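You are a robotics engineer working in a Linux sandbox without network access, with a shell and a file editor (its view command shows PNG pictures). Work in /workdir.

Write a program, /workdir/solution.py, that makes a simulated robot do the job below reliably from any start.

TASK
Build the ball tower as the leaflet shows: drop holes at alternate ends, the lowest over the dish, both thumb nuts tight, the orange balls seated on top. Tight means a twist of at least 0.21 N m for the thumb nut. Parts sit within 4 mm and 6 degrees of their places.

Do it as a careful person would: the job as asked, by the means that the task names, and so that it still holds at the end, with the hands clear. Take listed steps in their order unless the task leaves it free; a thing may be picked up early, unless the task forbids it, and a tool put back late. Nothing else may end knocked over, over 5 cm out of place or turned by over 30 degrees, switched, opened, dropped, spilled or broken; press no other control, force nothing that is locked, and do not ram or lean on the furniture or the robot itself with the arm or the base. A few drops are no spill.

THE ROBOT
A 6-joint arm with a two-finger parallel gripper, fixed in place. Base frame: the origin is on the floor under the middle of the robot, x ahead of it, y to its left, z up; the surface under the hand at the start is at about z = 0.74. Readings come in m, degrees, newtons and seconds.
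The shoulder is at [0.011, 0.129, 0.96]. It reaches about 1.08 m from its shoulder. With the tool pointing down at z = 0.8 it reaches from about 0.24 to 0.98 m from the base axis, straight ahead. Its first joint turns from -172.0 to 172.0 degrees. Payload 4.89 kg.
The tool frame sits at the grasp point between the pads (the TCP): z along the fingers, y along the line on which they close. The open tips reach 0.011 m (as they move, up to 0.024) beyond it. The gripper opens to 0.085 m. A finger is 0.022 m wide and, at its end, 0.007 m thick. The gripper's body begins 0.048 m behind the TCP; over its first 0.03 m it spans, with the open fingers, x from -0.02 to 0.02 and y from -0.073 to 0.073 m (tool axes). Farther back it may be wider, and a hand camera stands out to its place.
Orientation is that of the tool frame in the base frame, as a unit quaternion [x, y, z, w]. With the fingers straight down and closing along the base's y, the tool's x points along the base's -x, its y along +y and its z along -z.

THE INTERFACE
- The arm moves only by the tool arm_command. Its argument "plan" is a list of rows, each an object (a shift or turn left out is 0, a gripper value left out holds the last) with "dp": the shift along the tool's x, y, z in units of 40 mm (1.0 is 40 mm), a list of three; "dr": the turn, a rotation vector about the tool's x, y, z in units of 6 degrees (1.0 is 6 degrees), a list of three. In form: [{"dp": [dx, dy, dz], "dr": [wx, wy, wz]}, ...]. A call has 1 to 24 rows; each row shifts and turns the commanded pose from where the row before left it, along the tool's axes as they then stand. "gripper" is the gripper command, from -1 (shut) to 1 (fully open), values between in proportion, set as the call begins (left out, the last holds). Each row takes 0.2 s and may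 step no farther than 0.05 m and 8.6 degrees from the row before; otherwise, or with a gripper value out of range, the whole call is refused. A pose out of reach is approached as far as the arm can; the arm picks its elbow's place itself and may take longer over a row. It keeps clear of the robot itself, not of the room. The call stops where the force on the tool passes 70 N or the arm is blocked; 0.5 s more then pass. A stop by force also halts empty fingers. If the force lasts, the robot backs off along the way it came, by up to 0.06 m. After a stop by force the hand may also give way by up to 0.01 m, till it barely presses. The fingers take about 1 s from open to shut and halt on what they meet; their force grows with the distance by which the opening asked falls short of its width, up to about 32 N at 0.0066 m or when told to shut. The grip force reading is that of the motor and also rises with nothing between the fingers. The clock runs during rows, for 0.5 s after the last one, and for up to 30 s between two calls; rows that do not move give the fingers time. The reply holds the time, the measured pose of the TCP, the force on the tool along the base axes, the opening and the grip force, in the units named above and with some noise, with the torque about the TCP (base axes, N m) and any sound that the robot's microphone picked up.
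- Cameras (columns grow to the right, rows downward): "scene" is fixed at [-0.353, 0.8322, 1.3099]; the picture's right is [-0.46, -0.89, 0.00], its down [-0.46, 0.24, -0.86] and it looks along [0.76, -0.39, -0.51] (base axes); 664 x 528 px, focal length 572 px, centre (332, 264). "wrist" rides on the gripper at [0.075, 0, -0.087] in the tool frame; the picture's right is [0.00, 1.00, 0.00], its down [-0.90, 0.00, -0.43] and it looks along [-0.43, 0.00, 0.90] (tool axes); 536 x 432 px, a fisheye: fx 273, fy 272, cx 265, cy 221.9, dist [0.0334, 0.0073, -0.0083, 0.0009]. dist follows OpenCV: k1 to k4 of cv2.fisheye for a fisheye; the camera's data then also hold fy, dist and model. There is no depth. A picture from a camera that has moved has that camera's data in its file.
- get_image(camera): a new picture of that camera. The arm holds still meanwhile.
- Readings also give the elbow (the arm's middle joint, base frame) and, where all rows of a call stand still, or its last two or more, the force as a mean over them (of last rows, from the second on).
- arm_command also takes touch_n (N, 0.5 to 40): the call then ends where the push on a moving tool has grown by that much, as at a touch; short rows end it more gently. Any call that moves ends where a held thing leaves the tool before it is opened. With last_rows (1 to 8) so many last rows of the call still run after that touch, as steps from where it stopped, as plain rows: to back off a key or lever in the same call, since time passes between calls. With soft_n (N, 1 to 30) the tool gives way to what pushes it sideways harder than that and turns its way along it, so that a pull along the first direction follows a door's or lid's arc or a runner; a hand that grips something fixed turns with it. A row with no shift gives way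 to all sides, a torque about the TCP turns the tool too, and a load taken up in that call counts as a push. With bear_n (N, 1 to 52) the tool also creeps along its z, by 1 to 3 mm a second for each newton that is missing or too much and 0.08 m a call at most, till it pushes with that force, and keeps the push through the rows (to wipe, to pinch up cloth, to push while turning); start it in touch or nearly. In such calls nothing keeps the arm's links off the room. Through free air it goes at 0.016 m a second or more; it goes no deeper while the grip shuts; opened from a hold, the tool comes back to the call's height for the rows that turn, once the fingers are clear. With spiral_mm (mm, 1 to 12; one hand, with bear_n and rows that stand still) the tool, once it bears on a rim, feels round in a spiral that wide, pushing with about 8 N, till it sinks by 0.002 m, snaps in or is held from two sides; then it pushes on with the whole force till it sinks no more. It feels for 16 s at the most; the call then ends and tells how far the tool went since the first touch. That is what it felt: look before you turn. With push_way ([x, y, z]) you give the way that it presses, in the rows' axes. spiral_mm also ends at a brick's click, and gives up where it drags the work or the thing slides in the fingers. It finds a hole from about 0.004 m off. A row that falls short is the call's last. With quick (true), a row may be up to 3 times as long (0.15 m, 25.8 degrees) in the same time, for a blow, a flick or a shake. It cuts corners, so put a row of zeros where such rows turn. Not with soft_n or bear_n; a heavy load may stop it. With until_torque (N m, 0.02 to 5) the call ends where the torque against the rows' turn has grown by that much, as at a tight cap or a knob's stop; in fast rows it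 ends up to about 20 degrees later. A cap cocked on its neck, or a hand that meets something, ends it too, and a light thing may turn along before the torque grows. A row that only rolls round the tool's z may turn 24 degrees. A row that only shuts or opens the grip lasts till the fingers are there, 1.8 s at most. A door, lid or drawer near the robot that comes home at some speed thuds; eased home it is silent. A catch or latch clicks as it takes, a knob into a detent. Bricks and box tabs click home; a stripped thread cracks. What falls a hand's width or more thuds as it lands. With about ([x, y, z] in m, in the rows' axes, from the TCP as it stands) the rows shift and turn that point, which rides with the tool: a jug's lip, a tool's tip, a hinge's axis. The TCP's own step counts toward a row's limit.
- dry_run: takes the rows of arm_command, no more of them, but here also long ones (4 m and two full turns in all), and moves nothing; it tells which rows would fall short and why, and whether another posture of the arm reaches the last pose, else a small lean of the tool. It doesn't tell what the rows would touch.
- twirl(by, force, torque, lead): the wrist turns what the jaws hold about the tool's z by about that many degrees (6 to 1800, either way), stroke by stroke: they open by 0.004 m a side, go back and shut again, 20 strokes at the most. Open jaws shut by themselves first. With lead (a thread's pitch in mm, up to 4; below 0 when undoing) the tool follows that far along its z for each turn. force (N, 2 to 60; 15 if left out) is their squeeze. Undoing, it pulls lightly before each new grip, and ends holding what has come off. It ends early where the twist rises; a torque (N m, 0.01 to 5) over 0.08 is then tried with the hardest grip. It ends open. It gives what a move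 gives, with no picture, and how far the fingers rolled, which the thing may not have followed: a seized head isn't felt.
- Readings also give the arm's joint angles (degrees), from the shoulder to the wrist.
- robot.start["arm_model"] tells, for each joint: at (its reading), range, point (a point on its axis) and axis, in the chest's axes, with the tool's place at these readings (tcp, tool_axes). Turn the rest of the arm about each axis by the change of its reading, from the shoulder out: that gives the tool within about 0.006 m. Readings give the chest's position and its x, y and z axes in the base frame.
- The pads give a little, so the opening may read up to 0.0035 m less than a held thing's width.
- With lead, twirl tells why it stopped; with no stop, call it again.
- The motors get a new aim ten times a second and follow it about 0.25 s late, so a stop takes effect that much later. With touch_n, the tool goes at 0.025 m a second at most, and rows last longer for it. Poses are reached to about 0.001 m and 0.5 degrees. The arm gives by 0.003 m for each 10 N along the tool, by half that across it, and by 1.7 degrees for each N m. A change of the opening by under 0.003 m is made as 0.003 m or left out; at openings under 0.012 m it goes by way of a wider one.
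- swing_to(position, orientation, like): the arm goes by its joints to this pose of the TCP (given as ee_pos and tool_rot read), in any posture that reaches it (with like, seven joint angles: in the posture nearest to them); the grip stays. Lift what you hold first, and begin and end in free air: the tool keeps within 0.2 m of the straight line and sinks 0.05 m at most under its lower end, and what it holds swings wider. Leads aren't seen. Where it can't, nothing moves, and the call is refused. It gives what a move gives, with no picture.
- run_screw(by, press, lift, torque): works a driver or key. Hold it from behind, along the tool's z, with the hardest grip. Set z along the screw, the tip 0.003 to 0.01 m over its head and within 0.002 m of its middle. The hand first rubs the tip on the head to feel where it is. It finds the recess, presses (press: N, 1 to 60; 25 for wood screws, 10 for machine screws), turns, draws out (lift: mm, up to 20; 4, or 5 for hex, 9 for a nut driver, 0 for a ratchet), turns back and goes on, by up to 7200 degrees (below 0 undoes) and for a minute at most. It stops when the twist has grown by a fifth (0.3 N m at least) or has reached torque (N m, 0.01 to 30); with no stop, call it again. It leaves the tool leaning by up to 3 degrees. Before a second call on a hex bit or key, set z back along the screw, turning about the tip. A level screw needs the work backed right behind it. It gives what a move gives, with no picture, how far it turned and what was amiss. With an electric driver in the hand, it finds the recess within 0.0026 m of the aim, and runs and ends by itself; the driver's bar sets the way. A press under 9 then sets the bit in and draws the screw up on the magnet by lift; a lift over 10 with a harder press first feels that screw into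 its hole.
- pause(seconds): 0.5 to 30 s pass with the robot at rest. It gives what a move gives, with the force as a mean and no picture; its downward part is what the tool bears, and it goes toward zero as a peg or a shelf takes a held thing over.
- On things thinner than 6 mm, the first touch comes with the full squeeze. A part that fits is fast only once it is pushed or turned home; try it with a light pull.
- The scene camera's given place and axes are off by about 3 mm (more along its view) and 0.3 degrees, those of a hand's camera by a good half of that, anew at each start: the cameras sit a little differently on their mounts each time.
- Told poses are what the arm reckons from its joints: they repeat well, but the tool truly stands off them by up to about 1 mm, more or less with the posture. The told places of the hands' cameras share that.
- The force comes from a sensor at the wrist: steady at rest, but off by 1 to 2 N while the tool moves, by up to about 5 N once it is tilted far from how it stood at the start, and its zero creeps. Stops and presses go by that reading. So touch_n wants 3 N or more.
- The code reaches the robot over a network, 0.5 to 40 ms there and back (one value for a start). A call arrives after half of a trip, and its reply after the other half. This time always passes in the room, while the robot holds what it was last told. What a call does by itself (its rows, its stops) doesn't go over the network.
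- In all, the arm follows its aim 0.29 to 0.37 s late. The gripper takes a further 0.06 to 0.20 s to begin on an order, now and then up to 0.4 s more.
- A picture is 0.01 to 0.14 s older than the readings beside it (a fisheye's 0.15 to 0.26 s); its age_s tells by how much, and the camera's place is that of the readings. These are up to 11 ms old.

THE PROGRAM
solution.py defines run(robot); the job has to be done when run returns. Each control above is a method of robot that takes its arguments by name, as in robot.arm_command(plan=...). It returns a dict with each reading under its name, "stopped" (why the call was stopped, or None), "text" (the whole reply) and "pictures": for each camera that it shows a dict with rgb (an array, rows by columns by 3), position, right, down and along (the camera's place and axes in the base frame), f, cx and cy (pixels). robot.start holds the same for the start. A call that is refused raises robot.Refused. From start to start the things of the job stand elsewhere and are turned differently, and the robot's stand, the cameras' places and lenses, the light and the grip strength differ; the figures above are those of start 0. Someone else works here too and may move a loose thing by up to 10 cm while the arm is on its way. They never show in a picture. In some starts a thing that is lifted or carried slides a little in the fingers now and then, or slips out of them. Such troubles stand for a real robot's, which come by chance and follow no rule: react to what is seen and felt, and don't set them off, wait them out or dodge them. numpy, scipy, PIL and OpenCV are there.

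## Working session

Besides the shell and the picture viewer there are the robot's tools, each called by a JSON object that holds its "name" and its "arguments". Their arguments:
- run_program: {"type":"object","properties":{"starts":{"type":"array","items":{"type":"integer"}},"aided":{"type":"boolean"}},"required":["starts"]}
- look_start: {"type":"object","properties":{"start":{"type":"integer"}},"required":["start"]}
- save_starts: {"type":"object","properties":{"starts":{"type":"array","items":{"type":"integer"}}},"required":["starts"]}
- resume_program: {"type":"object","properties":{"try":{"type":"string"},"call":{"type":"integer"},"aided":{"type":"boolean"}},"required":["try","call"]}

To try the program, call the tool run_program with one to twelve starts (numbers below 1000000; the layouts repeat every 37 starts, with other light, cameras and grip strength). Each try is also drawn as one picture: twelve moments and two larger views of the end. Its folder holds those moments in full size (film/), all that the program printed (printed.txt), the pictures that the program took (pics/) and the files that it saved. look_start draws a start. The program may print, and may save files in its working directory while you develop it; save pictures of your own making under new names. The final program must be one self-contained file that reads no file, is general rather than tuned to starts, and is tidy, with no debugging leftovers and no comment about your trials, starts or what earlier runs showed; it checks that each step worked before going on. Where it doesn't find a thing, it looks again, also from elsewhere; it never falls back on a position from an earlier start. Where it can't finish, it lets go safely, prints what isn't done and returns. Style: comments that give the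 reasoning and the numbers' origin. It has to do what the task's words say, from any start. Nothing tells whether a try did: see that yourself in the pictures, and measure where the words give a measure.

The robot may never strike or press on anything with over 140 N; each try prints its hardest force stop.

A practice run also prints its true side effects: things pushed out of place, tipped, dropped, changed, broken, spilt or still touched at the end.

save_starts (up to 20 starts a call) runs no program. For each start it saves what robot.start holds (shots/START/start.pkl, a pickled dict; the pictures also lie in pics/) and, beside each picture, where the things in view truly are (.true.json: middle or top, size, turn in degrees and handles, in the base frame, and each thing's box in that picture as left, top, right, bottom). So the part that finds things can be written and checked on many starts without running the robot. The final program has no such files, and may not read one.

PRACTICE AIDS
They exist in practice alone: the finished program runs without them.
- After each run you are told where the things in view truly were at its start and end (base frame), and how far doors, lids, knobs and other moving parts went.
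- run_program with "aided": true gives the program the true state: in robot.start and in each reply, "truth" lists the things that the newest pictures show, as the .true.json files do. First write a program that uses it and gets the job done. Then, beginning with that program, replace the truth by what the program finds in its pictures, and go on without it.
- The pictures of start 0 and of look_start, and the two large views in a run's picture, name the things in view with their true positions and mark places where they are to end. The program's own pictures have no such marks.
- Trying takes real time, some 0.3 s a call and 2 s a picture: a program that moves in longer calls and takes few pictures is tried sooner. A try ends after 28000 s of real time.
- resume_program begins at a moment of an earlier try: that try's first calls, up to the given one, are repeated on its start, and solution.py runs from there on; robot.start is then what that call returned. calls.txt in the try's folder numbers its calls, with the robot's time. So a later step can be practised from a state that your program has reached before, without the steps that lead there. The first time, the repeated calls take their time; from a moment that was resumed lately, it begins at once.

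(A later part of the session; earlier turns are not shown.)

```bash
cd /workdir && cat src/e_bench.py
```

```text
# --------------------------------------------------------------------------------------
# What lies where, and how the hand can get at it
# --------------------------------------------------------------------------------------

class Bench:
    """The base with what is built on it, the loose things, and a map of the other clutter."""

    def __init__(self, kin):
        self.kin, self.base, self.things = kin, None, []
        self.map = self.room_map = self.table_spots = None
        self.failed_grips, self.false_finds = [], []

    def note_clutter(self, views):
        """Whatever is not plain grey table and not a known thing counts as clutter."""
        self.map = top = TopView(views, TABLE + 0.008, 0.002)
        _, saturation, value = cv2.split(cv2.cvtColor(top.colour / top.table_colour(), cv2.COLOR_RGB2HSV))
        blocked = ndimage.binary_opening((np.abs(top.edges) > 0.7) | (saturation > 0.14) | (value > 1.5) | (value < 0.3))
        cells = np.argwhere(blocked)
        # Thin marks a little way from a known thing are its shadow's edge.
        reach = np.where(ndimage.binary_opening(blocked, iterations=3)[blocked], 0.014, 0.035)
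        for part in [self.base] + self.things:
            blocked[tuple(cells[part.solid().distance(top.place(cells)) < reach].T)] = False
        self.room_map = ndimage.distance_transform_edt(np.pad(~blocked[1:-1, 1:-1], 1)) * top.cell
        # Between the places where the kit lies there is sure to be table.
        leaflets = sorted((part for part in self.things if part.kind == "leaflet"), key=lambda part: np.linalg.norm(part.origin - self.base.origin))
        ends = [part.at(x * (part.kind in BOXES), 0, 0) for part in [self.base] + self.things for x in (-0.09, 0.09) if part not in leaflets[1:]]
        inside = np.zeros(blocked.shape, np.uint8)
        cv2.fillConvexPoly(inside, cv2.convexHull(top.index(np.array(ends))[:, ::-1].copy()), 1)
        self.table_spots = top.place(7 * np.argwhere(inside[::7, ::7])) * [1, 1, 0] + TABLE * UP

    def room(self, points):
        """Distance over the table from these points to the nearest clutter."""
        index = np.clip(self.map.index(points), 0, np.array(self.room_map.shape) - 1)
        return self.room_map[index[..., 0], index[..., 1]]

    def solids(self, but=None):
        return [part.solid() for part in self.things if part is not but] + (self.base.solids() if self.base else [])

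    def margin(self, points, solids):
        """Distance over the table from these points to anything at all."""
        low = points * [1, 1, 0] + (TABLE + 0.005) * UP
        return np.minimum.reduce([self.room(points)] + [solid.distance(low) for solid in solids])

    def free_spots(self, part, tilt=0.0):
        """Copies of a part that rest on bare table, no two alike; first those that are roomy, handy and near the part."""
        long = part.kind in BOXES
        yaws = np.arange(0, 180, 15) if long else np.zeros(1)
        along = np.linspace(-0.11, 0.11, 9)[:, None, None] * heading(yaws) * long
        margins = self.margin(self.table_spots[:, None, None] + along, self.solids(but=part)).min(1)
        # One that is put down on an edge needs room to tip over.
        margins -= part.band[0] / 2 + 0.012 * bool(tilt)
        roomy = 0.06 if tilt else 0.03
        radii = np.hypot(*(self.table_spots - self.kin.origin).T[:2])
        by_tower, way = (np.hypot(*(self.table_spots - other.centre).T[:2]) for other in (self.base, part))
        costs = np.maximum(0, np.abs(radii - 0.6) - 0.12) + np.maximum(0, 0.25 - by_tower) + 0.6 * way
        costs = costs[:, None] / 0.1 + np.maximum(0, roomy - margins) / 0.008
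        costs[margins < 0.008] = np.inf
        while np.isfinite(costs.min()):
            i, j = np.unravel_index(np.argmin(costs), costs.shape)
            near = np.linalg.norm(self.table_spots - self.table_spots[i], axis=1) < 0.04
            costs[np.ix_(near, np.abs(wrap(2 * (yaws - yaws[j]))) < 50)] = np.inf
            for flip in (0, 180)[:1 + long]:
                yield resting(part.kind, self.table_spots[i], yaws[j] + flip, tilt, name=part.name)

    def trouble(self, points, frames, gap, rise, solids):
        """For each hand pose, how tight it is to come down to it by rise: 0 is roomy, inf impossible."""
        balls = hand_balls(gap)
        centres = points[:, None] + np.einsum("nij,mj->nmi", frames, balls[:, :3])
        # The clutter is up to about 30 mm high.
        gaps = np.maximum(self.room(centres), centres[..., 2] - TABLE - 0.03) - balls[:, 3]
        # Where a finger tip would meet the table first, the part is let go that much above it.
        drop = np.maximum(0, TABLE - np.min(centres[..., 2] - balls[:, 3], 1))
        cost, ups = np.where(drop < 0.003, 0.0, np.inf), way_up(frames)
        for height in np.linspace(0, rise, 4):
            alive = np.flatnonzero(np.isfinite(cost))
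            q = self.kin.joints(points[alive] + height * ups[alive], frames[alive])
            reached = ~np.isnan(q[:, 0])
            cost[alive[~reached]] = np.inf
            alive, q = alive[reached], q[reached]
            hand, arm = clearance(self.kin, q, balls, solids)
            tight = 4 * np.maximum(0, 1 - hand / 0.008) ** 2 + 8 * np.maximum(0, 1 - arm / 0.025) ** 2
            # Stay off the last joint's stops and the stretched elbow, to leave room for corrections.
            tight += np.abs(q[:, 5]) / 400 + np.maximum(0, np.abs(q[:, 5]) - 150) / 15 + np.maximum(0, 22 - q[:, 2]) / 7
            cost[alive] = np.where((hand > 0.001) & (arm > 0.003), np.maximum(cost[alive], tight), np.inf)
        return cost + np.clip(1 - gaps.min(1) / 0.008, 0, 2) + drop / 0.001

    def best_pose(self, held, targets, gap, rise, but=None):
        """The target that is the least trouble to put the held part at, and that trouble."""
        costs = self.trouble(*hand_poses(held, targets), gap, rise, self.solids(but))
        return targets[np.argmin(costs)], costs.min()


class Grip:
    """A way to hold a part: the hand's pose, its opening on the way down, and the width held."""

    def __init__(self, part, spot, frame, width, bite, opening, cost=0.0):
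        self.part, self.frame, self.width, self.opening, self.cost = part, frame, width, opening, cost
        # The finger tips reach 5 mm past the spot, but their lowest corner, open or shut,
        # stays bite above what the part rests on.
        corners = np.array([(x, y * (gap / 2 + 0.007), tip_reach(gap))
                            for x in (-0.011, 0.011) for y in (-1, 1) for gap in (width, opening)])
        self.point = spot - (tip_reach(width) - 0.005) * frame[:, 2]
        too_deep = max(0, part.floor + bite - self.point[2] - np.min(corners @ frame[2]))
        # Leaning pads reach lowest with a corner, so that is brought toward the spot of a lying part.
        slope, up = frame[2, 0], way_up(frame)
        aside = slope * min(0.011, too_deep / max(slope ** 2, 1e-9)) * part.lying
        self.point += aside * frame[:, 0] + (too_deep - aside * slope) / up[2] * up
        self.held = part.in_tool(self.point, frame)
        self.spot = (spot - part.origin) @ part.frame

    def is_like(self, other):
        return np.hypot(*(self.point - other.point)[:2]) < 0.012 and abs(self.frame[:, 1] @ other.frame[:, 1]) > 0.85


# How far above a part's underside the finger tips stay. On a spacer that clears the tray's
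# pegs; on funnel and ball it clears the top bar once they are seated.
BITE = {"spacer": 0.012, "nut": 0.002, "dish": 0.003, "funnel": 0.013, "ball": 0.0045, "ramp": 0.002, "bar": 0.012,
        "base": 0.004}


def firm_grips(part):
    """Grips with the pads flat on the part's sides, so that it stays just as it lay."""
    if part.lying:
        return []
    leans = [0] if part.kind == "nut" else [0, 6, -6, 12, -12, 18, -18, 24, -24, 32, -32, 40, -40, 48, -48]
    if part.kind in ROUND:
        width = 2 * ROUND[part.kind][0]
        ways = [(azimuth, 0.0) for azimuth in range(0, 360, 15)]
    else:
        # Long parts are carried by their middle. The base is only dragged, so an end will do.
        offsets = (0, 0.11, -0.11) if part.kind == "base" else (-0.02, -0.035, -0.05, 0, 0.02, 0.035)
        width = BOXES[part.kind][1]
        ways = [(part.yaw + flip, sign * offset) for flip, sign in ((0, 1), (180, -1)) for offset in offsets]
    # The deeper a spacer sits in the fingers, the farther it may slide in them.
    bites = [BITE[part.kind]] + [0.003] * int(part.kind == "spacer" and part.floor < TABLE + 0.002)
    return [Grip(part, part.at(offset, 0, 0), hand_frame(azimuth, lean), width, bite, min(width + play, OPEN),
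                 abs(lean) / 12 + min(abs(offset) / 0.03, 2) + (play < 0.01) + bite / 0.01)
            for azimuth, offset in ways for lean in leans for play in (0.016, 0.007) for bite in bites]


def round_grips(part, tilt):
    """Grips across the band of a round part that is to be put down at this tilt. To stand it up, the hand
    leans by half the change toward the end that is to be the top, and then as far the other way."""
    axis, change = part.frame[:, 2], abs(part.tilt - tilt)
    ends = [part] + [resting("spacer", part.centre, bearing(-axis), 90, part.floor)] * part.rolled
    azimuths = range(0, 360, 15) if abs(axis[2]) > 0.996 else (bearing(axis), bearing(-axis))
    width, bite = part.band[0], 0.0015 if part.lying else BITE[part.kind]
    # A spacer is taken nearer its top. The camera is in the way of leaning far to its side.
    grips = [Grip(end, end.at(0, 0, (end.band[2] + 0.003 * part.rolled) * part.lying), hand_frame(azimuth, lean), width, bite,
                  width + play, abs(abs(lean + change / 13) - change / 2) / 15 + (play < 0.01))
             for end in ends for azimuth in azimuths for play in (0.016, 0.007)
             for lean in (-65, -58, -52, -45, -38, -30, -20, -10, 0, 10, 20, 26, 32, 38, 45, 52)]
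    # One that has rolled up against something can still be taken by its ends.
    return grips + [Grip(part, part.centre + offset * part.frame[:, 1], hand_frame(bearing(axis) + flip, lean), part.height, bite,
                         part.height + 0.012, 2 + abs(offset) / 0.005 + abs(lean) / 20) for flip in (90, -90) if part.rolled
                    for lean in (0, 20, -20, 40, -40) for offset in (0, 0.005, -0.005, 0.009, -0.009)]


def long_grips(part, leans, offsets):
    """Grips across a long part however it lies, with the hand tipped sideways if need be."""
    width, thickness, height = part.band
    grips = []
    for flip, lean, side in itertools.product((0, 180), leans, range(-48, 49, 3)):
        frame = hand_frame(part.yaw + flip, lean, side)
        up, near = way_up(frame), np.sign(way_up(frame) @ part.frame[:, 1])
        across, upward = np.abs([frame[:, 1], up] @ part.frame)[:, 1:]

        def pinch(places, middle, size, axis=0, bite=0.001, play=0.006, sink=0.008):
            """Adds grips at these places along the part, on a piece of its cross-section, along one of that piece's axes."""
            span, corner = across @ size, (upward[1 - axis] * size[1 - axis] - upward[axis] * size[axis]) / 2
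            # More askew than the piece's diagonal and 9 degrees for friction, the pads may roll it out.
            rolls = bearing([across[axis], across[1 - axis]]) > bearing([size[axis], size[1 - axis]]) + 9
            for x in places if across[axis] > 0.65 else ():
                grip = Grip(part, part.at(x, *middle) - sink * up, frame, min(span, size[axis]), bite, span + play)
                # How far the tips get past the lower of the two upper corners.
                past = corner - (grip.point + tip_reach(span) * frame[:, 2] - part.at(x, *middle)) @ up + 0.008 * abs(frame[2, 0])
                grip.cost = abs(lean) / 20 + abs(side) / 6 + abs(x) / 0.04 + max(0, 0.006 - past) / 0.001 + 10 * (1 - across[axis] + rolls)
                grips.extend([grip] * int(past > 0.002))

        pinch(offsets, (0, height), (width, thickness))
        if across[1] > 0.9:
            # One on its side is taken by its upper edge, so that the lower finger clears the table when it is tipped over.
            pinch(offsets, (near * (width / 2 - 0.008), height), (0.016, thickness), axis=1, bite=0.018)
        # Where the upper finger cannot get past, it goes into the ramp's channel or the bar's big hole, and the two take the wall.
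        elif part.kind == "ramp" and not part.lying and abs(side) > 6 and abs(lean) < 20:
            pinch((0, 0.03, 0.05), (near * 0.01375, 0.011), (0.0065, 0.008))
        elif part.kind == "bar" and not part.lying and abs(side) > 6 and abs(lean) < 35:
            # A leaning finger only fits into the hole with a corner.
            pinch((FUNNEL_X,), (near * 0.016, height), (0.004, thickness), play=0.015, sink=0.008 - 0.0004 * abs(lean))
    return grips


def loose_grips(part, tilt):
    """Grips that are only good for putting a part down elsewhere, at this tilt."""
    if part.kind in ROUND:
        return round_grips(part, tilt)
    return long_grips(part, range(-50, 51, 10), (0, 0.03, -0.03, 0.06, -0.06, 0.09, -0.09))


def end_grips(part):
    """Grips on a long part's end, with the fingers pointing in along it."""
    return [grip for grip in long_grips(part, (-58, -52, -45, -38, 38, 45, 52), (0.09, -0.09))
            if grip.spot[0] * (grip.frame[:, 2] @ part.frame[:, 0]) < 0]


def swing(held, spot):
    """Hand poses that bring a long part, held by one end and standing steeply on the other, down to a spot.
    On the way the hand comes upright, and the part turns between the pads."""
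    pads = np.array([0, 0, 0.017])
    end = np.sign((pads - held.origin) @ held.frame[:, 0])
    foot, axis = spot.at(-end * BOXES[spot.kind][0] / 2, 0, 0), -end * spot.frame[:, 1]
    point, frame = hand_pose(held, spot.moved(np.append(0 * UP, 75 * axis), foot))
    t = np.linspace(0, 1, 36)[:, None]
    frames = frame @ turn(t * turn_between(frame, hand_frame(bearing(np.cross(frame[:, 1], -UP)))))
    # It ends 12 mm short of the table; the rest goes by touch.
    return foot + turn(-72 * t * axis) @ (point + frame @ pads - foot) - frames @ pads, frames


def hand_poses(held, targets):
    """Where the hand has to be for the held part to be at each target."""
    frames = np.array([target.frame @ held.frame.T for target in targets])
    return np.array([target.origin for target in targets]) - frames @ held.origin, frames


def hand_pose(held, target):
    return [table[0] for table in hand_poses(held, [target])]


def turned_ways(target):
    """A round part is as well placed however it is turned about the upright."""
    if target.kind not in ROUND:
        return [target]
    return [target.moved(np.array([0, 0, 0, 0, 0, yaw])) for yaw in range(0, 360, 15)]


def choose_grip(bench, part, grips, place_cost):
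    """The least troublesome grip, counting what place_cost makes of it; None if none will do."""
    costs = np.array([grip.cost + 3.0 * sum(grip.is_like(other) for other in bench.failed_grips) for grip in grips])
    for opening in {grip.opening for grip in grips}:
        some = [i for i, grip in enumerate(grips) if grip.opening == opening]
        costs[some] += bench.trouble(np.array([grips[i].point for i in some]), np.array([grips[i].frame for i in some]),
                                     opening, HOVER, bench.solids(but=part))
    best, least = None, np.inf
    for i in np.argsort(costs)[:250]:
        if costs[i] < least:
            total = costs[i] + place_cost(grips[i].held, grips[i].opening)
            if total < least:
                best, least = grips[i], total
    return best
```

```bash
cd /workdir && cat src/f_work.py
```

```text
# --------------------------------------------------------------------------------------
# Looking, travelling, picking up and putting down
# --------------------------------------------------------------------------------------

class Worker:
    """The arm, its camera and what is known of the bench."""

    def __init__(self, robot):
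        self.robot, self.arm = robot, Arm(robot)
        self.kin, self.bench = self.arm.kin, Bench(self.arm.kin)
        self.mount = Mount(robot.start["pictures"]["wrist"], self.arm.p, self.arm.frame)
        self.held = self.grip = None        # the part in the fingers, in the tool's frame, and how

    def look(self):
        picture = self.robot.get_image(camera="wrist")["pictures"]["wrist"]
        return View(picture, self.arm.p, self.arm.gap, self.mount)

    def bulk(self, gap=None):
        """Balls that cover what the hand holds, and the hand while it goes from its opening to this one."""
        change = 0 if gap is None else gap - self.arm.gap
        balls = [ball for part_way in np.linspace(0, change, int(abs(change) / 0.02 + 1.9)) for ball in hand_balls(self.arm.gap + part_way)]
        if self.held and self.held.kind in ROUND:
            radius, height = ROUND[self.held.kind]
            balls.append([*self.held.centre, np.hypot(radius, height / 2)])
        elif self.held:
            balls += [[*self.held.at(x, 0, self.held.height / 2), 0.021] for x in np.linspace(-0.108, 0.108, 11)]
        return np.array(balls)

    def check_hold(self):
        """The pads give by up to 3.5 mm; fingers that are closer than that hold nothing."""
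        if self.held and self.arm.gap < max(self.grip.width - 0.0045, self.grip.width / 2):
            name, self.held = self.held.name, None
            say(self, 'LOST at', self.arm.p, end=' ')
            raise Mishap("the %s is not in the fingers" % name)

    def move(self, point, frame=None, **options):
        """In a straight line. False if it ended at a touch."""
        arrived = self.arm.line(point, frame, **options)
        if self.held and not arrived:
            self.arm.wait(2)
        self.check_hold()
        return arrived

    def follow(self, path, **options):
        if not self.arm.through(path, **options):
            why = self.arm.stopped
            self.arm.wait(2)
            self.check_hold()
            raise Mishap("the arm was " + why)

    def carry_low(self, point, frame):
        """Carries the held part just above the things on the table, to a pose or to a roomy place near it.

        Should it slip out there, it lands gently. A round one would roll on, so it is carried slowly.
        """
        arm, bench = self.arm, self.bench
        balls, solids, ends = self.bulk(), bench.solids(), np.array([arm.q, self.kin.joints(point, frame)[0]])
        middle, length = frame @ self.held.centre, frame @ self.held.frame[:, 0] * (self.held.kind in BOXES)
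        spots = np.vstack([bench.table_spots - middle, arm.p]) * [1, 1, 0] + arm.p[2] * UP
        under = spots + middle + np.linspace(-0.11, 0.11, 5)[:, None, None] * length
        costs = (np.linalg.norm((spots - point)[:, :2], axis=1) + 0.2 * np.linalg.norm(spots - arm.p, axis=1)
                 + 2 * np.maximum(0, 0.04 - bench.margin(under, solids).min(0))
                 + 3 * np.maximum(0, 0.08 - bench.margin(under, [bench.base.solid()]).min(0)))
        goals = [point] * int(point[2] < TRAVEL - 0.15)
        while len(goals) < 25 and costs.min() < costs[-1] - 0.02:
            goals.append(spots[np.argmin(costs)])
            costs[:-1][np.linalg.norm(spots[:-1] - goals[-1], axis=1) < 0.035] = np.inf
        for goal in goals:
            for path in level_paths(self.kin, arm.p, arm.frame, goal, frame):
                # The clutter's height is not known for sure, so the way does not lead over it.
                points, frames = self.kin.pose(path)
                centres = points[:, None] + np.einsum("nij,mj->nmi", frames, balls[:, :3])
                room = np.min(bench.room(centres) - balls[:, 3] + np.maximum(0, centres[..., 2] - TABLE - 0.1), 1)
                if (room.min() >= min(0, room[0]) and is_clear(self.kin, path, balls, solids, ends)
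                        and route(self.kin, path[-1], ends[1], balls, solids)):
                    say(self, 'low', round(1000 * np.linalg.norm(goal - arm.p)), round(1000 * np.hypot(*(goal - point)[:2])), end=' ')
                    return self.follow(path, step=0.012 if self.held.kind in ROUND else 0.03)

    def travel(self, point, frame, gap=None, still=3):
        """To a pose by a clear way. False if there is none."""
        arm, goal = self.arm, self.kin.joints(point, frame)[0]
        if np.isnan(goal[0]):
            return False
        if self.held and arm.p[2] < TRAVEL - 0.15:
            self.carry_low(point, frame)
        stops = route(self.kin, arm.q, goal, self.bulk(gap), self.bench.solids())
        if stops is None:
            return False
        for q in stops:
            if q is goal or np.abs(q - goal).max() > 1 and np.abs(q - arm.q).max() > 1:
                self.follow(joint_line(arm.q, q), still=still * (q is goal), gap=gap)
        self.check_hold()
        return True

    def go(self, point, frame, **options):
        if not self.travel(point, frame, **options):
            raise Mishap("there is no clear way to %s" % np.round(point, 2))

    def view_from(self, point, frame):
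        """A list with the picture from this pose, or an empty one if the hand cannot get there."""
        gap = None if self.held else OPEN
        roomy = np.min(clearance(self.kin, self.kin.joints(point, frame), self.bulk(gap), self.bench.solids())) > 0.012
        if not (roomy and self.travel(point, frame, gap=gap)):
            return []
        view = self.look()
        return [view.without(self.held.carried(view.tcp, view.frame).solid()) if self.held else view]

    def view_over(self, radius, azimuth):
        return self.view_from(self.kin.at(radius, azimuth, TRAVEL), hand_frame(azimuth + 180))

    def sweep(self, rings):
        """Pictures from above, on arcs round the robot that face where the scene camera is aimed."""
        scene = self.robot.start["pictures"]["scene"]
        middle = self.kin.polar(scene["position"] + scene["along"] * (0.85 - scene["position"][2]) / scene["along"][2])[1]
        return [view for radius, azimuths in rings for azimuth in middle + np.array(azimuths)
                for view in self.view_over(radius, azimuth)]

    def views_about(self, part, distances, tips=(0,)):
        """Pictures of a part from its four sides, each from the first of these distances that will do.
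        To get near a part that is far off, the hand is tipped to point outward."""
        outward, views = self.kin.polar(part.centre)[1], []
        for azimuth in sorted(part.yaw + np.arange(4) * 90, key=lambda azimuth: wrap(azimuth - 180 - outward)):
            frames = [turn(-tip * heading(outward + 90)) @ hand_frame(azimuth) for tip in tips]
            tries = (self.view_from(part.centre - frame @ [0.02, 0, distance], frame) for distance in distances for frame in frames)
            views += next(filter(None, tries), [])
        return views

    def views_of_base(self):
        return self.views_about(self.bench.base, (0.274, 0.3))

    def views_round(self, point):
        """Three pictures of the table about a point."""
        radius, azimuth = self.kin.polar(point)
        radius = np.clip(radius, 0.42, 0.8)
        places = [(radius, azimuth - 4 / radius), (radius - 0.1, azimuth), (radius, azimuth + 4 / radius)]
        return [view for place in places for view in self.view_over(*place)]

    def survey(self):
        """Finds the kit, and on the way how the camera really sits on the hand."""
        bench = self.bench
        self.move([*self.arm.p[:2], TRAVEL])
        views = []
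        for rings in SWEEPS:
            views += self.sweep(rings)
            # Till the mount is known, two views do not agree, so each thing is fitted in one.
            large = find({"leaflet": 2, "base": 1, "board": 1, "ramp": 4, "bar": 1}, views, [], agreeing=1)
            if {"base", "leaflet"} <= {part.kind for part in large}:
                break
        if not any(part.kind == "base" for part in large):
            raise Failed("the tower's base is nowhere to be seen")
        bench.base = Tower(next(part for part in large if part.kind == "base"))
        bench.things = [part for part in large if part.kind != "base"]
        rolled = self.views_of_base()
        calibrate([(part, steepest(views, part.centre, 4) + steepest(rolled, part.centre, 4))
                   for part in large if part.kind != "leaflet"], self.mount)
        views += rolled
        bench.base = fit(bench.base, steepest(views, bench.base.centre, 4))
        bench.things = find({**KIT, "base": 0, "leaflet": 2, "board": 1}, views, [bench.base])
        bench.note_clutter(views)

    def find_base(self):
        """Looks for the base where it was, else about that place, else all over the bench. Gives the pictures."""
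        bench = self.bench
        views = self.views_of_base()
        for look_further in (lambda: [], lambda: self.views_round(bench.base.origin), lambda: self.sweep(SWEEPS[0])):
            views += look_further()
            tower = find_tower(bench.base, views) if views else None
            say(self, 'tower', tower and (tower.match, (tower.origin - bench.base.origin) * 1000), end=' ')
            if tower and tower.match > 0.5:
                bench.base = tower
                return views
        raise Failed("the tower's base is nowhere to be seen")

    def inspect(self, guess):
        """The fallen part that this is taken for, as it shows from close by; None if it is no such part."""
        if any(np.linalg.norm(guess.centre - other.centre) < 0.02 and guess.match < other.match + 0.15
               for other in self.bench.false_finds if other.kind == guess.kind):
            return None
        views = self.views_about(guess, (0.08, 0.13, 0.2, 0.3)[guess.kind in BOXES:], (0, 15, 30, 45))
        if not views:
            return None
        part = identify(guess, views)
        if part.match < 0.5 and (guess.rolled or part.rolled):
            part = fit_streak(guess if guess.rolled else part, views)
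        say(self, 'inspect', guess.name, guess.centre * 1000, round(guess.tilt), guess.match, len(views), '->', part and (part.centre * 1000, round(part.tilt), round(part.match, 2)))
        # White things and balls show their outlines the least well.
        if part.match > (0.2 if part.rolled else 0.31 if part.kind in ("dish", "funnel", "ball") else 0.4):
            return part
        if self.bench.room(guess.centre) < 0.012:
            self.bench.false_finds.append(guess)
        return None

    def review(self, views):
        """Forgets the parts that these pictures show to be gone, and looks for all that are missing."""
        bench, base = self.bench, self.bench.base
        past_tower = [view.without(base.stack_solid()) for view in views]
        for part in list(bench.things):
            seen_in = [view for view in steepest(past_tower, part.centre) if unit(view.eye - part.centre)[2] > 0.85]
            if part.kind in KIT and len(seen_in) == 3 and refit(part, seen_in).match < 0.35:
                say(self, 'gone', part.name, refit(part, seen_in).match)
                bench.things.remove(part)
        # What is not on the table may have fallen onto the base or onto another part.
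        for on_top, kind in itertools.product((False, True), KIT if views else ()):
            known = bench.things + base.parts() + [base]
            missing = KIT[kind] - sum(part.kind == kind for part in known)
            if missing > 0 and (kind in ROUND or not on_top):
                supports = [part for part in known if on_top and part.kind in KIT and part.kind in BOXES and not part.lying]
                finds = find({kind: missing + 2}, views if on_top else past_tower, known, supports=supports, fallen=True)
                # One on a rod is not loose, and what lies amid the clutter is most likely part of that.
                finds = [part for part in finds if min(rod.distance(part.centre) for rod in base.solids()[:2]) > 0]
                finds.sort(key=lambda part: bench.room(part.centre) < 0.006)
                say(self, 'missing', kind, missing, [(p.centre * 1000, round(p.tilt), round(p.match, 2), round(bench.room(p.centre) * 1000)) for p in finds])
                bench.things += itertools.islice(filter(None, map(self.inspect, finds)), missing)

    def loose(self, name):
        """The loose parts of this name; if none is known, the bench is searched."""
        for rings in [None] + SWEEPS:
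            if rings:
                self.review(self.sweep(rings))
            parts = [part for part in self.bench.things if part.name == name]
            if parts:
                return parts
        raise Failed("no %s is to be seen" % name)

    def fit_held(self, view, just_taken=False, caught=False):
        """Measures how the part sits in the fingers now: it may have slid down, or swung about the pads."""
        rest = self.held.carried(view.tcp, view.frame)
        pads, closing, up = view.tcp + 0.015 * view.frame[:, 2], view.frame[:, 1], way_up(view.frame)
        axes = np.array([np.cross(closing, up), closing, up])

        # A small part that was taken upright hangs in balance, so it only swings when it is pushed.
        small = rest.kind in ROUND
        swings = caught or not small or self.grip.part.lying

        def fitted(guess, across, down):
            turns = [[1.0], [3.0 if swings else 0.5], [0.5]] * axes
            return fit(guess, [view], block_diag([[across], [0.001], [down]] * axes, turns), pivot=pads)

        # One picture does not tell how far off a small part is. Just taken, it may sit a little beside
        # where it was thought to; any more than that, and any later change, is a slide.
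        best = fitted(rest, 0.002, 0.0001)
        if not (small and just_taken and best.match > 0.6 and np.linalg.norm(best.centre - rest.centre) < 0.0018):
            best = fitted(rest, *((0.0001, 0.004) if small else (0.005, 0.0015)))
        if best.match < 0.6:
            # A part that was gripped askew may also have turned square to the pads.
            face = rest.frame[:, 2 if small else 1 + np.argmin(np.abs(closing @ rest.frame)[1:])]
            skew = np.degrees(np.arcsin(face @ closing)) * unit(np.cross(closing, face))
            squares = (0, 1) if 3 < np.linalg.norm(skew) < 45 else (0,)
            angles = (0, 6, -6, 13, -13, 21, -21) if swings else (0,)
            for square, sink, swung in itertools.product(squares, (0, 0.004, 0.008, 0.013, -0.006, -0.013), angles):
                guess = rest.moved(np.append(-sink * up, swung * closing + square * skew), pads)
                other = fitted(guess, 0.0005 if small else 0.005, 0.003)
                best = other if other.match > best.match + 0.08 else best
        say(self, 'held', best.match, (best.centre - rest.centre) @ view.frame * 1000, turn_between(rest.frame, best.frame) @ self.held.frame.T, end=' ')
        self.held = best.in_tool(view.tcp, view.frame)
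        return best

    def take(self, part, grip):
        """Picks a part up and lifts it clear of the table."""
        arm, up = self.arm, way_up(grip.frame)
        self.go(grip.point + HOVER * up, grip.frame, gap=grip.opening)
        views = [self.look()]
        seen = refit(grip.part, views)
        if part.rolled and seen.match < 0.5:
            # Seen aslant, a lying spacer has no gleam, only a faint outline.
            seen = fit(grip.part, views)
        self.bench.things.remove(part)
        say(self, 'take', part.name, round(part.tilt), np.degrees(np.arcsin(grip.frame[2, :2])).round(), seen.match, (seen.centre - part.centre)[:2] * 1000, end=' ')
        if seen.match < (0.2 if part.rolled else 0.3 if part.lying else 0.4):
            raise Mishap("the %s is not where it was" % part.name)
        point, frame = hand_pose(grip.held, seen)
        self.bench.failed_grips.append(grip)
        if not self.move(point, frame, step=0.005, touch_n=7) and arm.p[2] > point[2] + 0.002:
            raise Mishap("the fingers came down on something beside the %s" % part.name)
        # Asked for 10 mm less than the width, the fingers press with their full force.
        arm.wait(4, gap=max(0, grip.width - 0.01))
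        self.grip, self.held = grip, seen.in_tool(arm.p, arm.frame)
        self.held.origin[1] -= self.held.at(grip.spot)[1]
        say(self, 'gap', arm.gap * 1000, arm.reply['grasp_force'], end=' ')
        self.move(point + HOVER * np.append(up[:2], 1), step=0.012, still=3)
        self.bench.failed_grips.pop()
        self.fit_held(self.look(), just_taken=True)

    def let_go(self, rise):
        self.held = None
        self.arm.wait(4, gap=self.grip.opening)
        self.move(self.arm.p + rise * way_up(self.arm.frame), step=0.015, still=3)

    def touch_down(self, point, frame):
        """Brings the held part down on the table, which it should meet with the hand at this pose."""
        arm, bench = self.arm, self.bench
        self.go(point + HOVER * way_up(frame), frame)
        self.move(point + 0.015 * UP, frame, step=0.008, touch_n=7)
        self.move(point - 0.006 * UP, frame, step=0.004, touch_n=4)
        say(self, 'put', (arm.p[2] - point[2]) * 1000)
        if arm.p[2] > point[2] + 0.009:
            bench.table_spots = bench.table_spots[np.hypot(*(bench.table_spots - point).T[:2]) > 0.06]
            raise Mishap("something is in the way of putting the %s down" % self.held.name)

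    def put_down(self, spots):
        """Puts the held part on the table, at one of these spots."""
        spot, _ = self.bench.best_pose(self.held, spots, self.grip.opening, HOVER)
        self.touch_down(*hand_pose(self.held, spot))
        self.let_go(HOVER)
        if spot.lying:
            self.review(self.views_round(spot.centre))
        else:
            self.bench.things.append(spot)

    def turn_over(self, part, spots):
        """Turns a long part that lies on its back end over end, onto one of these spots. False if there is no room."""
        arm, bench = self.arm, self.bench

        def troubles(held, gap):
            ways = [swing(held, spot) for spot in spots]
            return [bench.trouble(points[::7], frames[::7], gap, HOVER, bench.solids(but=part)).max() for points, frames in ways]

        grip = choose_grip(bench, part, end_grips(part), lambda held, gap: min(troubles(held, gap), default=np.inf))
        if grip:
            self.take(part, grip)
            spot = spots[np.argmin(troubles(self.held, grip.opening))]
            points, frames = swing(self.held, spot)
            self.touch_down(points[0], frames[0])
            arm.follow(points[1:] + np.linspace(1, 0, len(points) - 1)[:, None] * (arm.p - points[0]), frames[1:])
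            say(self, 'swung', arm.stopped, arm.force, arm.gap * 1000, end=' ')
            self.move(arm.p - 0.035 * UP, step=0.004, touch_n=7)
            say(self, (arm.p[2] - points[-1, 2]) * 1000)
            self.let_go(HOVER)
            self.review(self.views_round(spot.centre))
        return grip is not None

    def bring_near(self, parts, grip_for):
        """Stands one of these parts on a spot where grip_for finds a grip for it.

        Where the hand cannot turn a lying one that far, or it is too hemmed in, it is first put down halfway:
        a round part on its side, a long one on an edge from which it tips flat. The bar would not stay
        on its legs that way, so it is tipped onto its back.
        """
        bench = self.bench
        for halfway, part in itertools.product((False, True), parts):
            on_back = part.kind in BOXES and abs(part.tilt) > 135
            tilts = (180,) if on_back else {"ramp": (45, -45), "bar": (135, -135)}.get(part.kind, (90,)) * part.lying
            tilts = tilts if halfway else (0,)
            usable = (spot for tilt in tilts for spot in itertools.islice(bench.free_spots(part, tilt), 8 if halfway else 40)
                      if halfway or grip_for(spot))
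            spots = [way for spot in itertools.islice(usable, 4 if part.kind in ROUND else 16) for way in turned_ways(spot)]
            if on_back and not halfway:
                if self.turn_over(part, spots):
                    return
            elif spots:
                grip = choose_grip(bench, part, loose_grips(part, spots[0].tilt),
                                   lambda held, gap: bench.best_pose(held, spots, gap, HOVER, but=part)[1])
                if grip:
                    self.take(part, grip)
                    self.put_down(spots)
                    return
        raise Failed("the %s lies where the hand cannot get at it" % parts[0].name)
```

```bash
cd /workdir && cat src/g_build.py src/z_run.py
```

```text
# --------------------------------------------------------------------------------------
# The steps of the leaflet
# --------------------------------------------------------------------------------------

def leaflet_places():
    """Where each part belongs, in the base's own frame and in the leaflet's order."""
    level = BOXES["base"][2]
    places = [Part("dish", [DROP_X, 0, level])]
    for count, name in enumerate(RAMPS):
        places += [Part("spacer", [x, 0, level]) for x in (-ROD_X, ROD_X)]
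        level += ROUND["spacer"][1]
        places.append(Part("ramp", [0, 0, level], turn([0, 0, 180 * count]), name))
        level += BOXES["ramp"][2]
    places.append(Part("bar", [0, 0, level]))
    level += BOXES["bar"][2]
    places += [Part("nut", [x, 0, level]) for x in (-ROD_X, ROD_X)]
    places += [Part("ball", [x, 0, level - 0.004]) for x in SEATS_X]
    return places + [Part("funnel", [FUNNEL_X, 0, level - 0.008])]


# How well a part's outline has to match for it to count as in its place.
SEEN = {"dish": 0.5, "spacer": 0.36, "ramp": 0.5, "bar": 0.5, "nut": 0.36, "ball": 0.4, "funnel": 0.52}


def raised(place, height):
    """The same place, with the part's underside at this height above the floor."""
    return Part(place.kind, [*place.origin[:2], height - TABLE], place.frame, place.name)


class Builder(Worker):
    """Builds the tower. Places are parts given in the base's own frame, so they follow the base."""

    def target(self, place):
        return place.carried(self.bench.base.origin, self.bench.base.frame)

    def pose(self, place, up=0.0):
        """Where the hand has to be for the held part to be so far above its place."""
        point, frame = hand_pose(self.held, self.target(place))
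        return point + up * UP, frame

    def height_over(self, place):
        return self.arm.p[2] - self.pose(place)[0][2]

    def fetch(self, place, rise):
        """Takes a part for this place. Gives the place, turned to suit the arm."""
        bench, targets = self.bench, turned_ways(self.target(place))

        def grip_for(part):
            return choose_grip(bench, part, firm_grips(part), lambda held, gap: bench.best_pose(held, targets, gap, rise)[1])

        for _ in range(7):
            parts = sorted(self.loose(place.name), key=lambda part: (part.lying, self.kin.polar(part.origin)[0]))
            # One that has fallen onto the tower would be built in under the next level.
            parts = [part for part in parts if floor_under(part.centre, [bench.base]) > TABLE] or parts
            for part in parts:
                grip = grip_for(part)
                if grip:
                    self.take(part, grip)
                    return bench.best_pose(self.held, targets, grip.opening, rise)[0].in_tool(bench.base.origin, bench.base.frame)
            self.bring_near(parts, grip_for)
        raise Failed("the %s cannot be gripped so that it can be built in" % place.name)

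    def sight(self, place, up):
        """Measures the held part and the tower in the same pictures, so that the camera's errors cancel."""
        views = []
        # A long part would hide the rods, so it is held to one side of them and then to the other.
        for aside in (0.045, -0.045) if place.kind in BOXES else (0,):
            point, frame = self.pose(place, up)
            # The picture ends 0.13 m from the tool's axis, and the rod on the camera's side has to be well within it.
            farthest = max((self.bench.base.at(x, 0, ROD_TOP - TABLE) - point) @ frame[:, 0] for x in (-ROD_X, ROD_X))
            ahead = max(0, farthest - 0.11) * (place.kind in BOXES)
            if self.travel(point + aside * frame[:, 1] + ahead * np.cross(UP, frame[:, 1]), frame):
                view = self.look()
                views.append(view.without(self.fit_held(view).solid()))
        if not views:
            raise Mishap("there is no clear way to the tower with the %s" % place.name)
        base = fit(self.bench.base, views)
        say(self, 'sight', base.match, (base.origin - self.bench.base.origin)[:2] * 1000, end=' ')
        if base.match < 0.47:
            raise Mishap("the base is not where it was")
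        if place.kind in ("spacer", "ramp", "bar", "nut"):
            base.rods_only = True
            base = fit(base, views, ON_TABLE * [[0.03], [0.03], [0.01]], (2.5, 1.5, 1.5))
            say(self, base.match, end=' ')
            base.rods_only = False
        self.bench.base = base

    def settle(self, point, frame):
        """Puts the hand within 0.35 mm of a pose, or as near as it will go.

        The arm steps on a grid of 1 mm and 0.5 degrees. A short detour with the tool
        turned shifts that grid, so each return ends with another error.
        """
        arm = self.arm
        self.move(point, frame, step=0.011, still=2)
        for count in range(8):
            twist = turn_between(frame, arm.frame)[2] * (self.held.kind in BOXES)
            if np.hypot(*(arm.p - point)[:2]) + ROD_X * abs(np.radians(twist)) < 0.00035 + 0.00004 * count:
                break
            first, second = turn(3 * heading(137 * count)), turn(3 * heading(137 * count + 90))
            arm.follow([point + 0.012 * UP, point + 0.012 * UP, point + 0.003 * UP, point],
                       [first @ frame, second @ frame, frame, frame], still=2)
        self.check_hold()
        say(self, 'settle', count, (arm.p - point)[:2] * 1000, twist, end=' ')

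    def wriggle(self, down):
        """Presses the part down a little while its holes are drawn round and across the rods."""
        arm, steps = self.arm, np.arange(1, 17)
        points = arm.p + 0.001 * heading(45 * steps) * (steps < 16)[:, None] - down * np.minimum(1, steps / 8)[:, None] * UP
        twists = 0.5 * np.sin(np.radians(112.5 * steps)) * (self.held.kind in BOXES)
        arm.follow(points, turn(twists[:, None] * UP) @ arm.frame, still=2)
        self.check_hold()

    def ease(self, free_force):
        """Steps away from whatever presses on the part's side. The holes have 1 mm of play."""
        for _ in range(4):
            push = (self.arm.force - free_force) * [1, 1, 0]
            if np.linalg.norm(push) < 1.2:
                break
            self.move(self.arm.p + 0.001 * unit(push), still=3)
            say(self, 'ease', self.arm.force - free_force, end=' ')

    def lift_level(self):
        """Lifts the part 3 mm off what it has caught on, and gives the height of that.

        Caught at one end, a part swings in the fingers, so it is levelled about its higher end.
        """
        arm = self.arm
        arm.wait(2)
        held = self.fit_held(self.look(), caught=True)
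        caught = held.at(np.copysign(ROD_X, held.frame[2, 0]) * (held.kind in BOXES), 0, 0)
        spin = turn(np.degrees(np.cross(held.frame[:, 2], UP)))
        self.move(caught + spin @ (arm.p - caught) + 0.003 * UP, spin @ arm.frame, step=0.004, still=3)
        say(self, 'level', np.degrees(np.cross(held.frame[:, 2], UP)), (caught[2] - ROD_TOP) * 1000, end=' ')
        return caught[2]

    def work_down(self, place, mouth):
        """Lowers a part to its place, and frees it where it catches. False if it will not go in."""
        arm, seat = self.arm, self.target(place).origin[2]
        line, frame, free_force = arm.p, arm.frame, arm.force
        # Ledges are passed wriggling. Long parts always catch on the step below the thread, so it is one.
        ledges, catches = [THREAD_END] * (place.kind in BOXES), 0
        while catches < 7:
            # Rows drift by the error of the tool's axes, so the way is taken in stages of 40 mm.
            height = seat + self.height_over(place)
            ahead = [ledge + 0.002 for ledge in ledges if height - 0.04 < ledge < height - 0.001]
            goal = max(ahead + [height - 0.04, seat - 0.003])
            arrived = self.move([*line[:2], arm.p[2] + goal - height], frame, step=0.004, touch_n=6, still=3)
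            say(self, '\n   down', self.height_over(place) * 1000, arm.force - free_force, arrived, end=' ')
            if self.height_over(place) < 0.003:
                return True
            if arrived and np.hypot(*(arm.force - free_force)[:2]) > 1.2:
                self.ease(free_force)
                line = arm.p
            # Under more than a light load the rods only sway along with a wriggle.
            for _ in range(2 if ahead and arrived else 0):
                if (arm.force - free_force)[2] < 4:
                    self.wriggle(0.002)
            if not arrived or (arm.force - free_force)[2] > 4:
                catches += 1
                if self.lift_level() > mouth - 0.005:
                    if mouth in ledges:
                        break
                    ledges.append(mouth)
                # After each swing the hand has to lean more, till in the end it would meet a rod on the way down.
                _, trouble = self.bench.best_pose(self.held, [self.target(place)], self.grip.opening, mouth - seat)
                if place.kind in BOXES and trouble == np.inf:
                    raise Mishap("the %s has swung too far in the fingers" % place.name)
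                self.ease(free_force)
                line, frame = arm.p, arm.frame
        return False

    def thread(self, place, mouth=ROD_TOP):
        """Brings the held part down over the rods, or into a hole whose mouth is at this height."""
        arm, over = self.arm, raised(place, mouth)
        for offset in SEARCH:
            self.sight(over, 0.034)
            point, frame = self.pose(over, 0.005)
            self.settle(point + offset @ [np.cross(UP, frame[:, 1]), frame[:, 1]], frame)
            if self.work_down(place, mouth):
                return
            self.move([*arm.p[:2], point[2] + 0.03], step=0.005)
        raise Mishap("the %s does not go in" % place.name)

    def add_threaded(self, place):
        """A spacer, ramp or bar."""
        if place.kind == "spacer":
            # The palm would meet the rod's top, so a spacer slides the rest of the way by itself.
            place = raised(place, ROD_TOP - 0.062)
        rise = ROD_TOP - self.target(place).origin[2] + 0.025
        self.thread(self.fetch(place, rise))
        self.let_go(rise)

    def add_funnel(self, place):
        self.thread(self.fetch(place, 0.045), TABLE + self.bench.base.stack)
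        self.let_go(0.045)

    def add_loose(self, place):
        """The dish or a ball: lowered till it rests."""
        rise = max(0.04, ROD_TOP + 0.02 - self.target(place).origin[2])
        place = self.fetch(place, rise)
        self.sight(place, rise)
        self.move(*self.pose(place, 0.016), step=0.005, touch_n=7, still=2)
        self.move(*self.pose(place, -0.006), step=0.002, touch_n=3.5, still=2)
        say(self, 'rest', self.height_over(place) * 1000)
        self.let_go(rise)

    def add_nut(self, place):
        """The nut slides over the rod's tip down to the thread, and is twirled from there."""
        arm = self.arm
        self.thread(self.fetch(raised(place, THREAD_START), 0.018))
        # The pads centre the nut one way; the other way it is where it was last seen in them.
        nut = Part("nut", [*(arm.p + self.held.centre[0] * arm.frame[:, 0])[:2], THREAD_START])
        self.held = None
        arm.wait(3, gap=self.grip.opening)
        self.tighten(place, nut)

    def tighten(self, place, nut):
        """Twirls a nut that is on its rod till it is tight. The open fingers are round it or above it."""
        arm = self.arm
        # Twirling turns about the tool's axis, so that has to be the rod's.
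        grip = Grip(nut, nut.origin, hand_frame(bearing(arm.frame[:, 0])), self.grip.width, 0.005, self.grip.opening)
        self.move(grip.point, grip.frame, step=0.005, touch_n=7, still=2)
        seated = grip.point[2] + self.target(place).origin[2] - nut.origin[2]
        # The pads slip at about 0.3 N m, so the last tries ask for little more than is needed.
        for torque in (0.26, 0.26, 0.26, 0.26, 0.235, 0.22, 0.215):
            lead = np.clip((arm.p[2] - seated) * 1000 / 3, 0.01, PITCH)
            arm.note(self.robot.twirl(by=1080, force=30, torque=torque, lead=float(lead)))
            say(self, '\n  twirl', arm.reply["fingers rolled"], (arm.p[2] - seated) * 1000, arm.stopped, end=' ')
            if arm.stopped:
                break
        tight = "torque asked" in (arm.stopped or "")
        self.let_go(0.04)
        if not tight:
            raise Mishap("a thumb nut does not come tight")

    def finish_nut(self, place, views):
        """Tightens a nut that these pictures show on its rod. False if there is none."""
        heights = np.linspace(self.target(place).origin[2], THREAD_START, 4)
        nut = max((self.seen_at(raised(place, height), views) for height in heights), key=lambda nut: nut.match)
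        say(self, 'on rod', nut.match, nut.origin[2] * 1000)
        if nut.match < SEEN["nut"]:
            return False
        nut.origin[:2] = self.target(place).origin[:2]
        self.grip = choose_grip(self.bench, nut, firm_grips(nut), lambda held, gap: 0)
        if self.grip is None:
            raise Failed("the hand cannot get at a thumb nut on its rod")
        self.go(self.grip.point + 0.04 * UP, self.grip.frame, gap=self.grip.opening)
        self.tighten(place, nut)
        return self.is_seated(place, [self.look()])

    def seen_at(self, place, views):
        """The part of this place as the pictures show it. If it is not within 3.5 mm, it does not match."""
        target = self.target(place)
        target.shape = "nut on rod" if place.kind == "nut" else place.kind
        seen = fit(target, views)
        say(self, '%.2f/%.1f' % (seen.match, np.linalg.norm(seen.origin - target.origin) * 1000), end=' ')
        seen.match *= np.linalg.norm(seen.origin - target.origin) < 0.0035
        return seen

    def is_seated(self, place, views):
        """Whether any of these pictures shows the part in its place."""
        say(self, '\n SEATED', place.name, end=' ')
        seated = any(self.seen_at(place, [view]).match > SEEN[place.kind] for view in views)
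        say(self, '')
        return seated

    def add(self, place):
        {"spacer": self.add_threaded, "ramp": self.add_threaded, "bar": self.add_threaded,
         "nut": self.add_nut, "funnel": self.add_funnel}.get(place.kind, self.add_loose)(place)
        if not self.is_seated(place, [self.look()]):
            raise Mishap("the %s is not to be seen in its place" % place.name)

    def bring_base_in(self):
        """Nuts are twirled with the hand upright, which it cannot be beyond 0.865 m. So a base that
        stands too far off is drawn nearer, by less than the 5 cm that things may move."""
        arm, bench, base = self.arm, self.bench, self.bench.base

        def far_rod(tower):
            return max(self.kin.polar(tower.at(x, 0, 0))[0] for x in (-ROD_X, ROD_X))

        def margin(change):
            edges = np.vstack([base.moved(t * change).at(base_outline(UP)[:, :3]) for t in (0.5, 1)])
            return bench.margin(edges, [part.solid() for part in bench.things]).min()

        if far_rod(base) < 0.866 or base.built:
            return
        azimuth = self.kin.polar(base.origin)[1]
        changes = [np.append(-pull * heading(azimuth + skew), [0, 0, spin])
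                   for pull in (0.03, 0.037, 0.044) for skew in range(-40, 41, 10) for spin in range(-20, 21, 5)]
        change = min(changes, key=lambda change: far_rod(base.moved(change)) + abs(change[5]) / 1000
                     + 10 * max(0, 0.004 - margin(change)))
        say(self, 'base', change * [1000, 1000, 1, 1, 1, 1], margin(change), far_rod(base.moved(change)))
        goal = base.moved(change)
        others = [part.solid() for part in bench.things]
        grip = choose_grip(bench, base, firm_grips(base),
                           lambda held, gap: bench.trouble(*hand_poses(held, [goal]), gap, 0.12, others + goal.solids())[0])
        if grip is None:
            raise Failed("the base stands too far off, and the hand cannot get at it")
        self.go(grip.point + 0.12 * UP, grip.frame, gap=OPEN)
        bench.base = fit(base, [self.look()])
        point, frame = hand_pose(grip.held, bench.base)
        if bench.base.match < 0.4 or not self.move(point, frame, step=0.005, touch_n=7):
            raise Mishap("the base is not where it was")
        arm.wait(4, gap=grip.width - 0.007)
        self.move(*hand_pose(grip.held, goal), step=0.004, still=2)
        arm.wait(4, gap=OPEN)
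        self.move(arm.p + 0.12 * UP, step=0.015, still=3)
        bench.base = goal
        self.find_base()
        say(self, 'base', bench.base.match, (bench.base.origin - goal.origin) * 1000)

    def get_clear(self):
        """Straight up: off the rods, or away from the things on the table."""
        arm, base = self.arm, self.bench.base
        if not self.held:
            arm.wait(3, gap=max(arm.gap, self.grip.opening if self.grip else 0))
        by_tower = base and np.hypot(*(arm.p - base.origin)[:2]) < 0.14
        arm.line([*arm.p[:2], max(arm.p[2], ROD_TOP + 0.06 if by_tower else TABLE + 0.1)], step=0.01, still=2)

    def empty_hand(self):
        """Puts the held part down upright if that can be done, else as it was found."""
        if self.held:
            part = self.held.carried(self.arm.p, self.arm.frame)
            for tilt in (0, self.grip.part.tilt):
                spots = [way for spot in itertools.islice(self.bench.free_spots(part, tilt), 10) for way in turned_ways(spot)]
                if spots and self.bench.best_pose(self.held, spots, self.grip.opening, HOVER)[1] < np.inf:
                    return self.put_down(spots)
            raise Failed("there is no room to put the %s down" % part.name)

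    def recover(self, place):
        """Gets the hand clear and empty and looks at the bench anew. True if the part is in place after all."""
        bench, spot = self.bench, self.arm.p
        self.get_clear()
        views = self.find_base()
        self.empty_hand()
        self.review(views + self.views_round(spot))
        bench.things = [part for part in bench.things if np.linalg.norm(part.origin - self.target(place).origin) > 0.004]
        if sum(part.kind == place.kind for part in bench.things + bench.base.built) == KIT[place.kind]:
            return False
        return self.finish_nut(place, views) if place.kind == "nut" else self.is_seated(place, views)

    def build_in(self, place):
        for attempt in range(8):
            try:
                if not (attempt and self.recover(place)):
                    self.bring_base_in()
                    self.add(place)
                self.bench.base.built.append(place)
                return
            except (Mishap, self.robot.Refused) as mishap:
                print("Trying again, since %s." % mishap)
                say(self, "MISHAP")
        raise Failed("the %s could not be built in" % place.name)

    def missing(self):
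        """The places of the leaflet that are still to be filled."""
        built = self.bench.base.built if self.bench.base else []
        return [place for place in leaflet_places() if not any(np.allclose(place.origin, done.origin) for done in built)]

    def build(self):
        for _ in range(3):
            for place in self.missing():
                self.build_in(place)
            # What only rests on top may have been brushed off since it was put there.
            views, base = self.find_base(), self.bench.base
            base.built = [place for place in base.built if place.kind not in ("ball", "funnel") or self.is_seated(place, views)]
            if not self.missing():
                return
        raise Failed("a part does not stay on top of the tower")

    def withdraw(self):
        """Puts down what is still in the fingers, and takes the hand up and away."""
        for _ in range(3):
            try:
                self.get_clear()
                self.empty_hand()
                self.go(self.kin.at(0.45, self.kin.polar(self.arm.p)[1], TRAVEL + 0.06), self.arm.frame)
                return
            except (Failed, self.robot.Refused):
                continue


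def run(robot):
    builder = Builder(robot)
    try:
        builder.survey()
        builder.build()
        outcome = "The tower is built."
    except Exception as reason:         # whatever the fault, the hand still has to let go and get clear
        outcome = "Stopped: %s. Not built in: %s." % (reason, ", ".join(place.name for place in builder.missing()))
    builder.withdraw()
    print(outcome)
```

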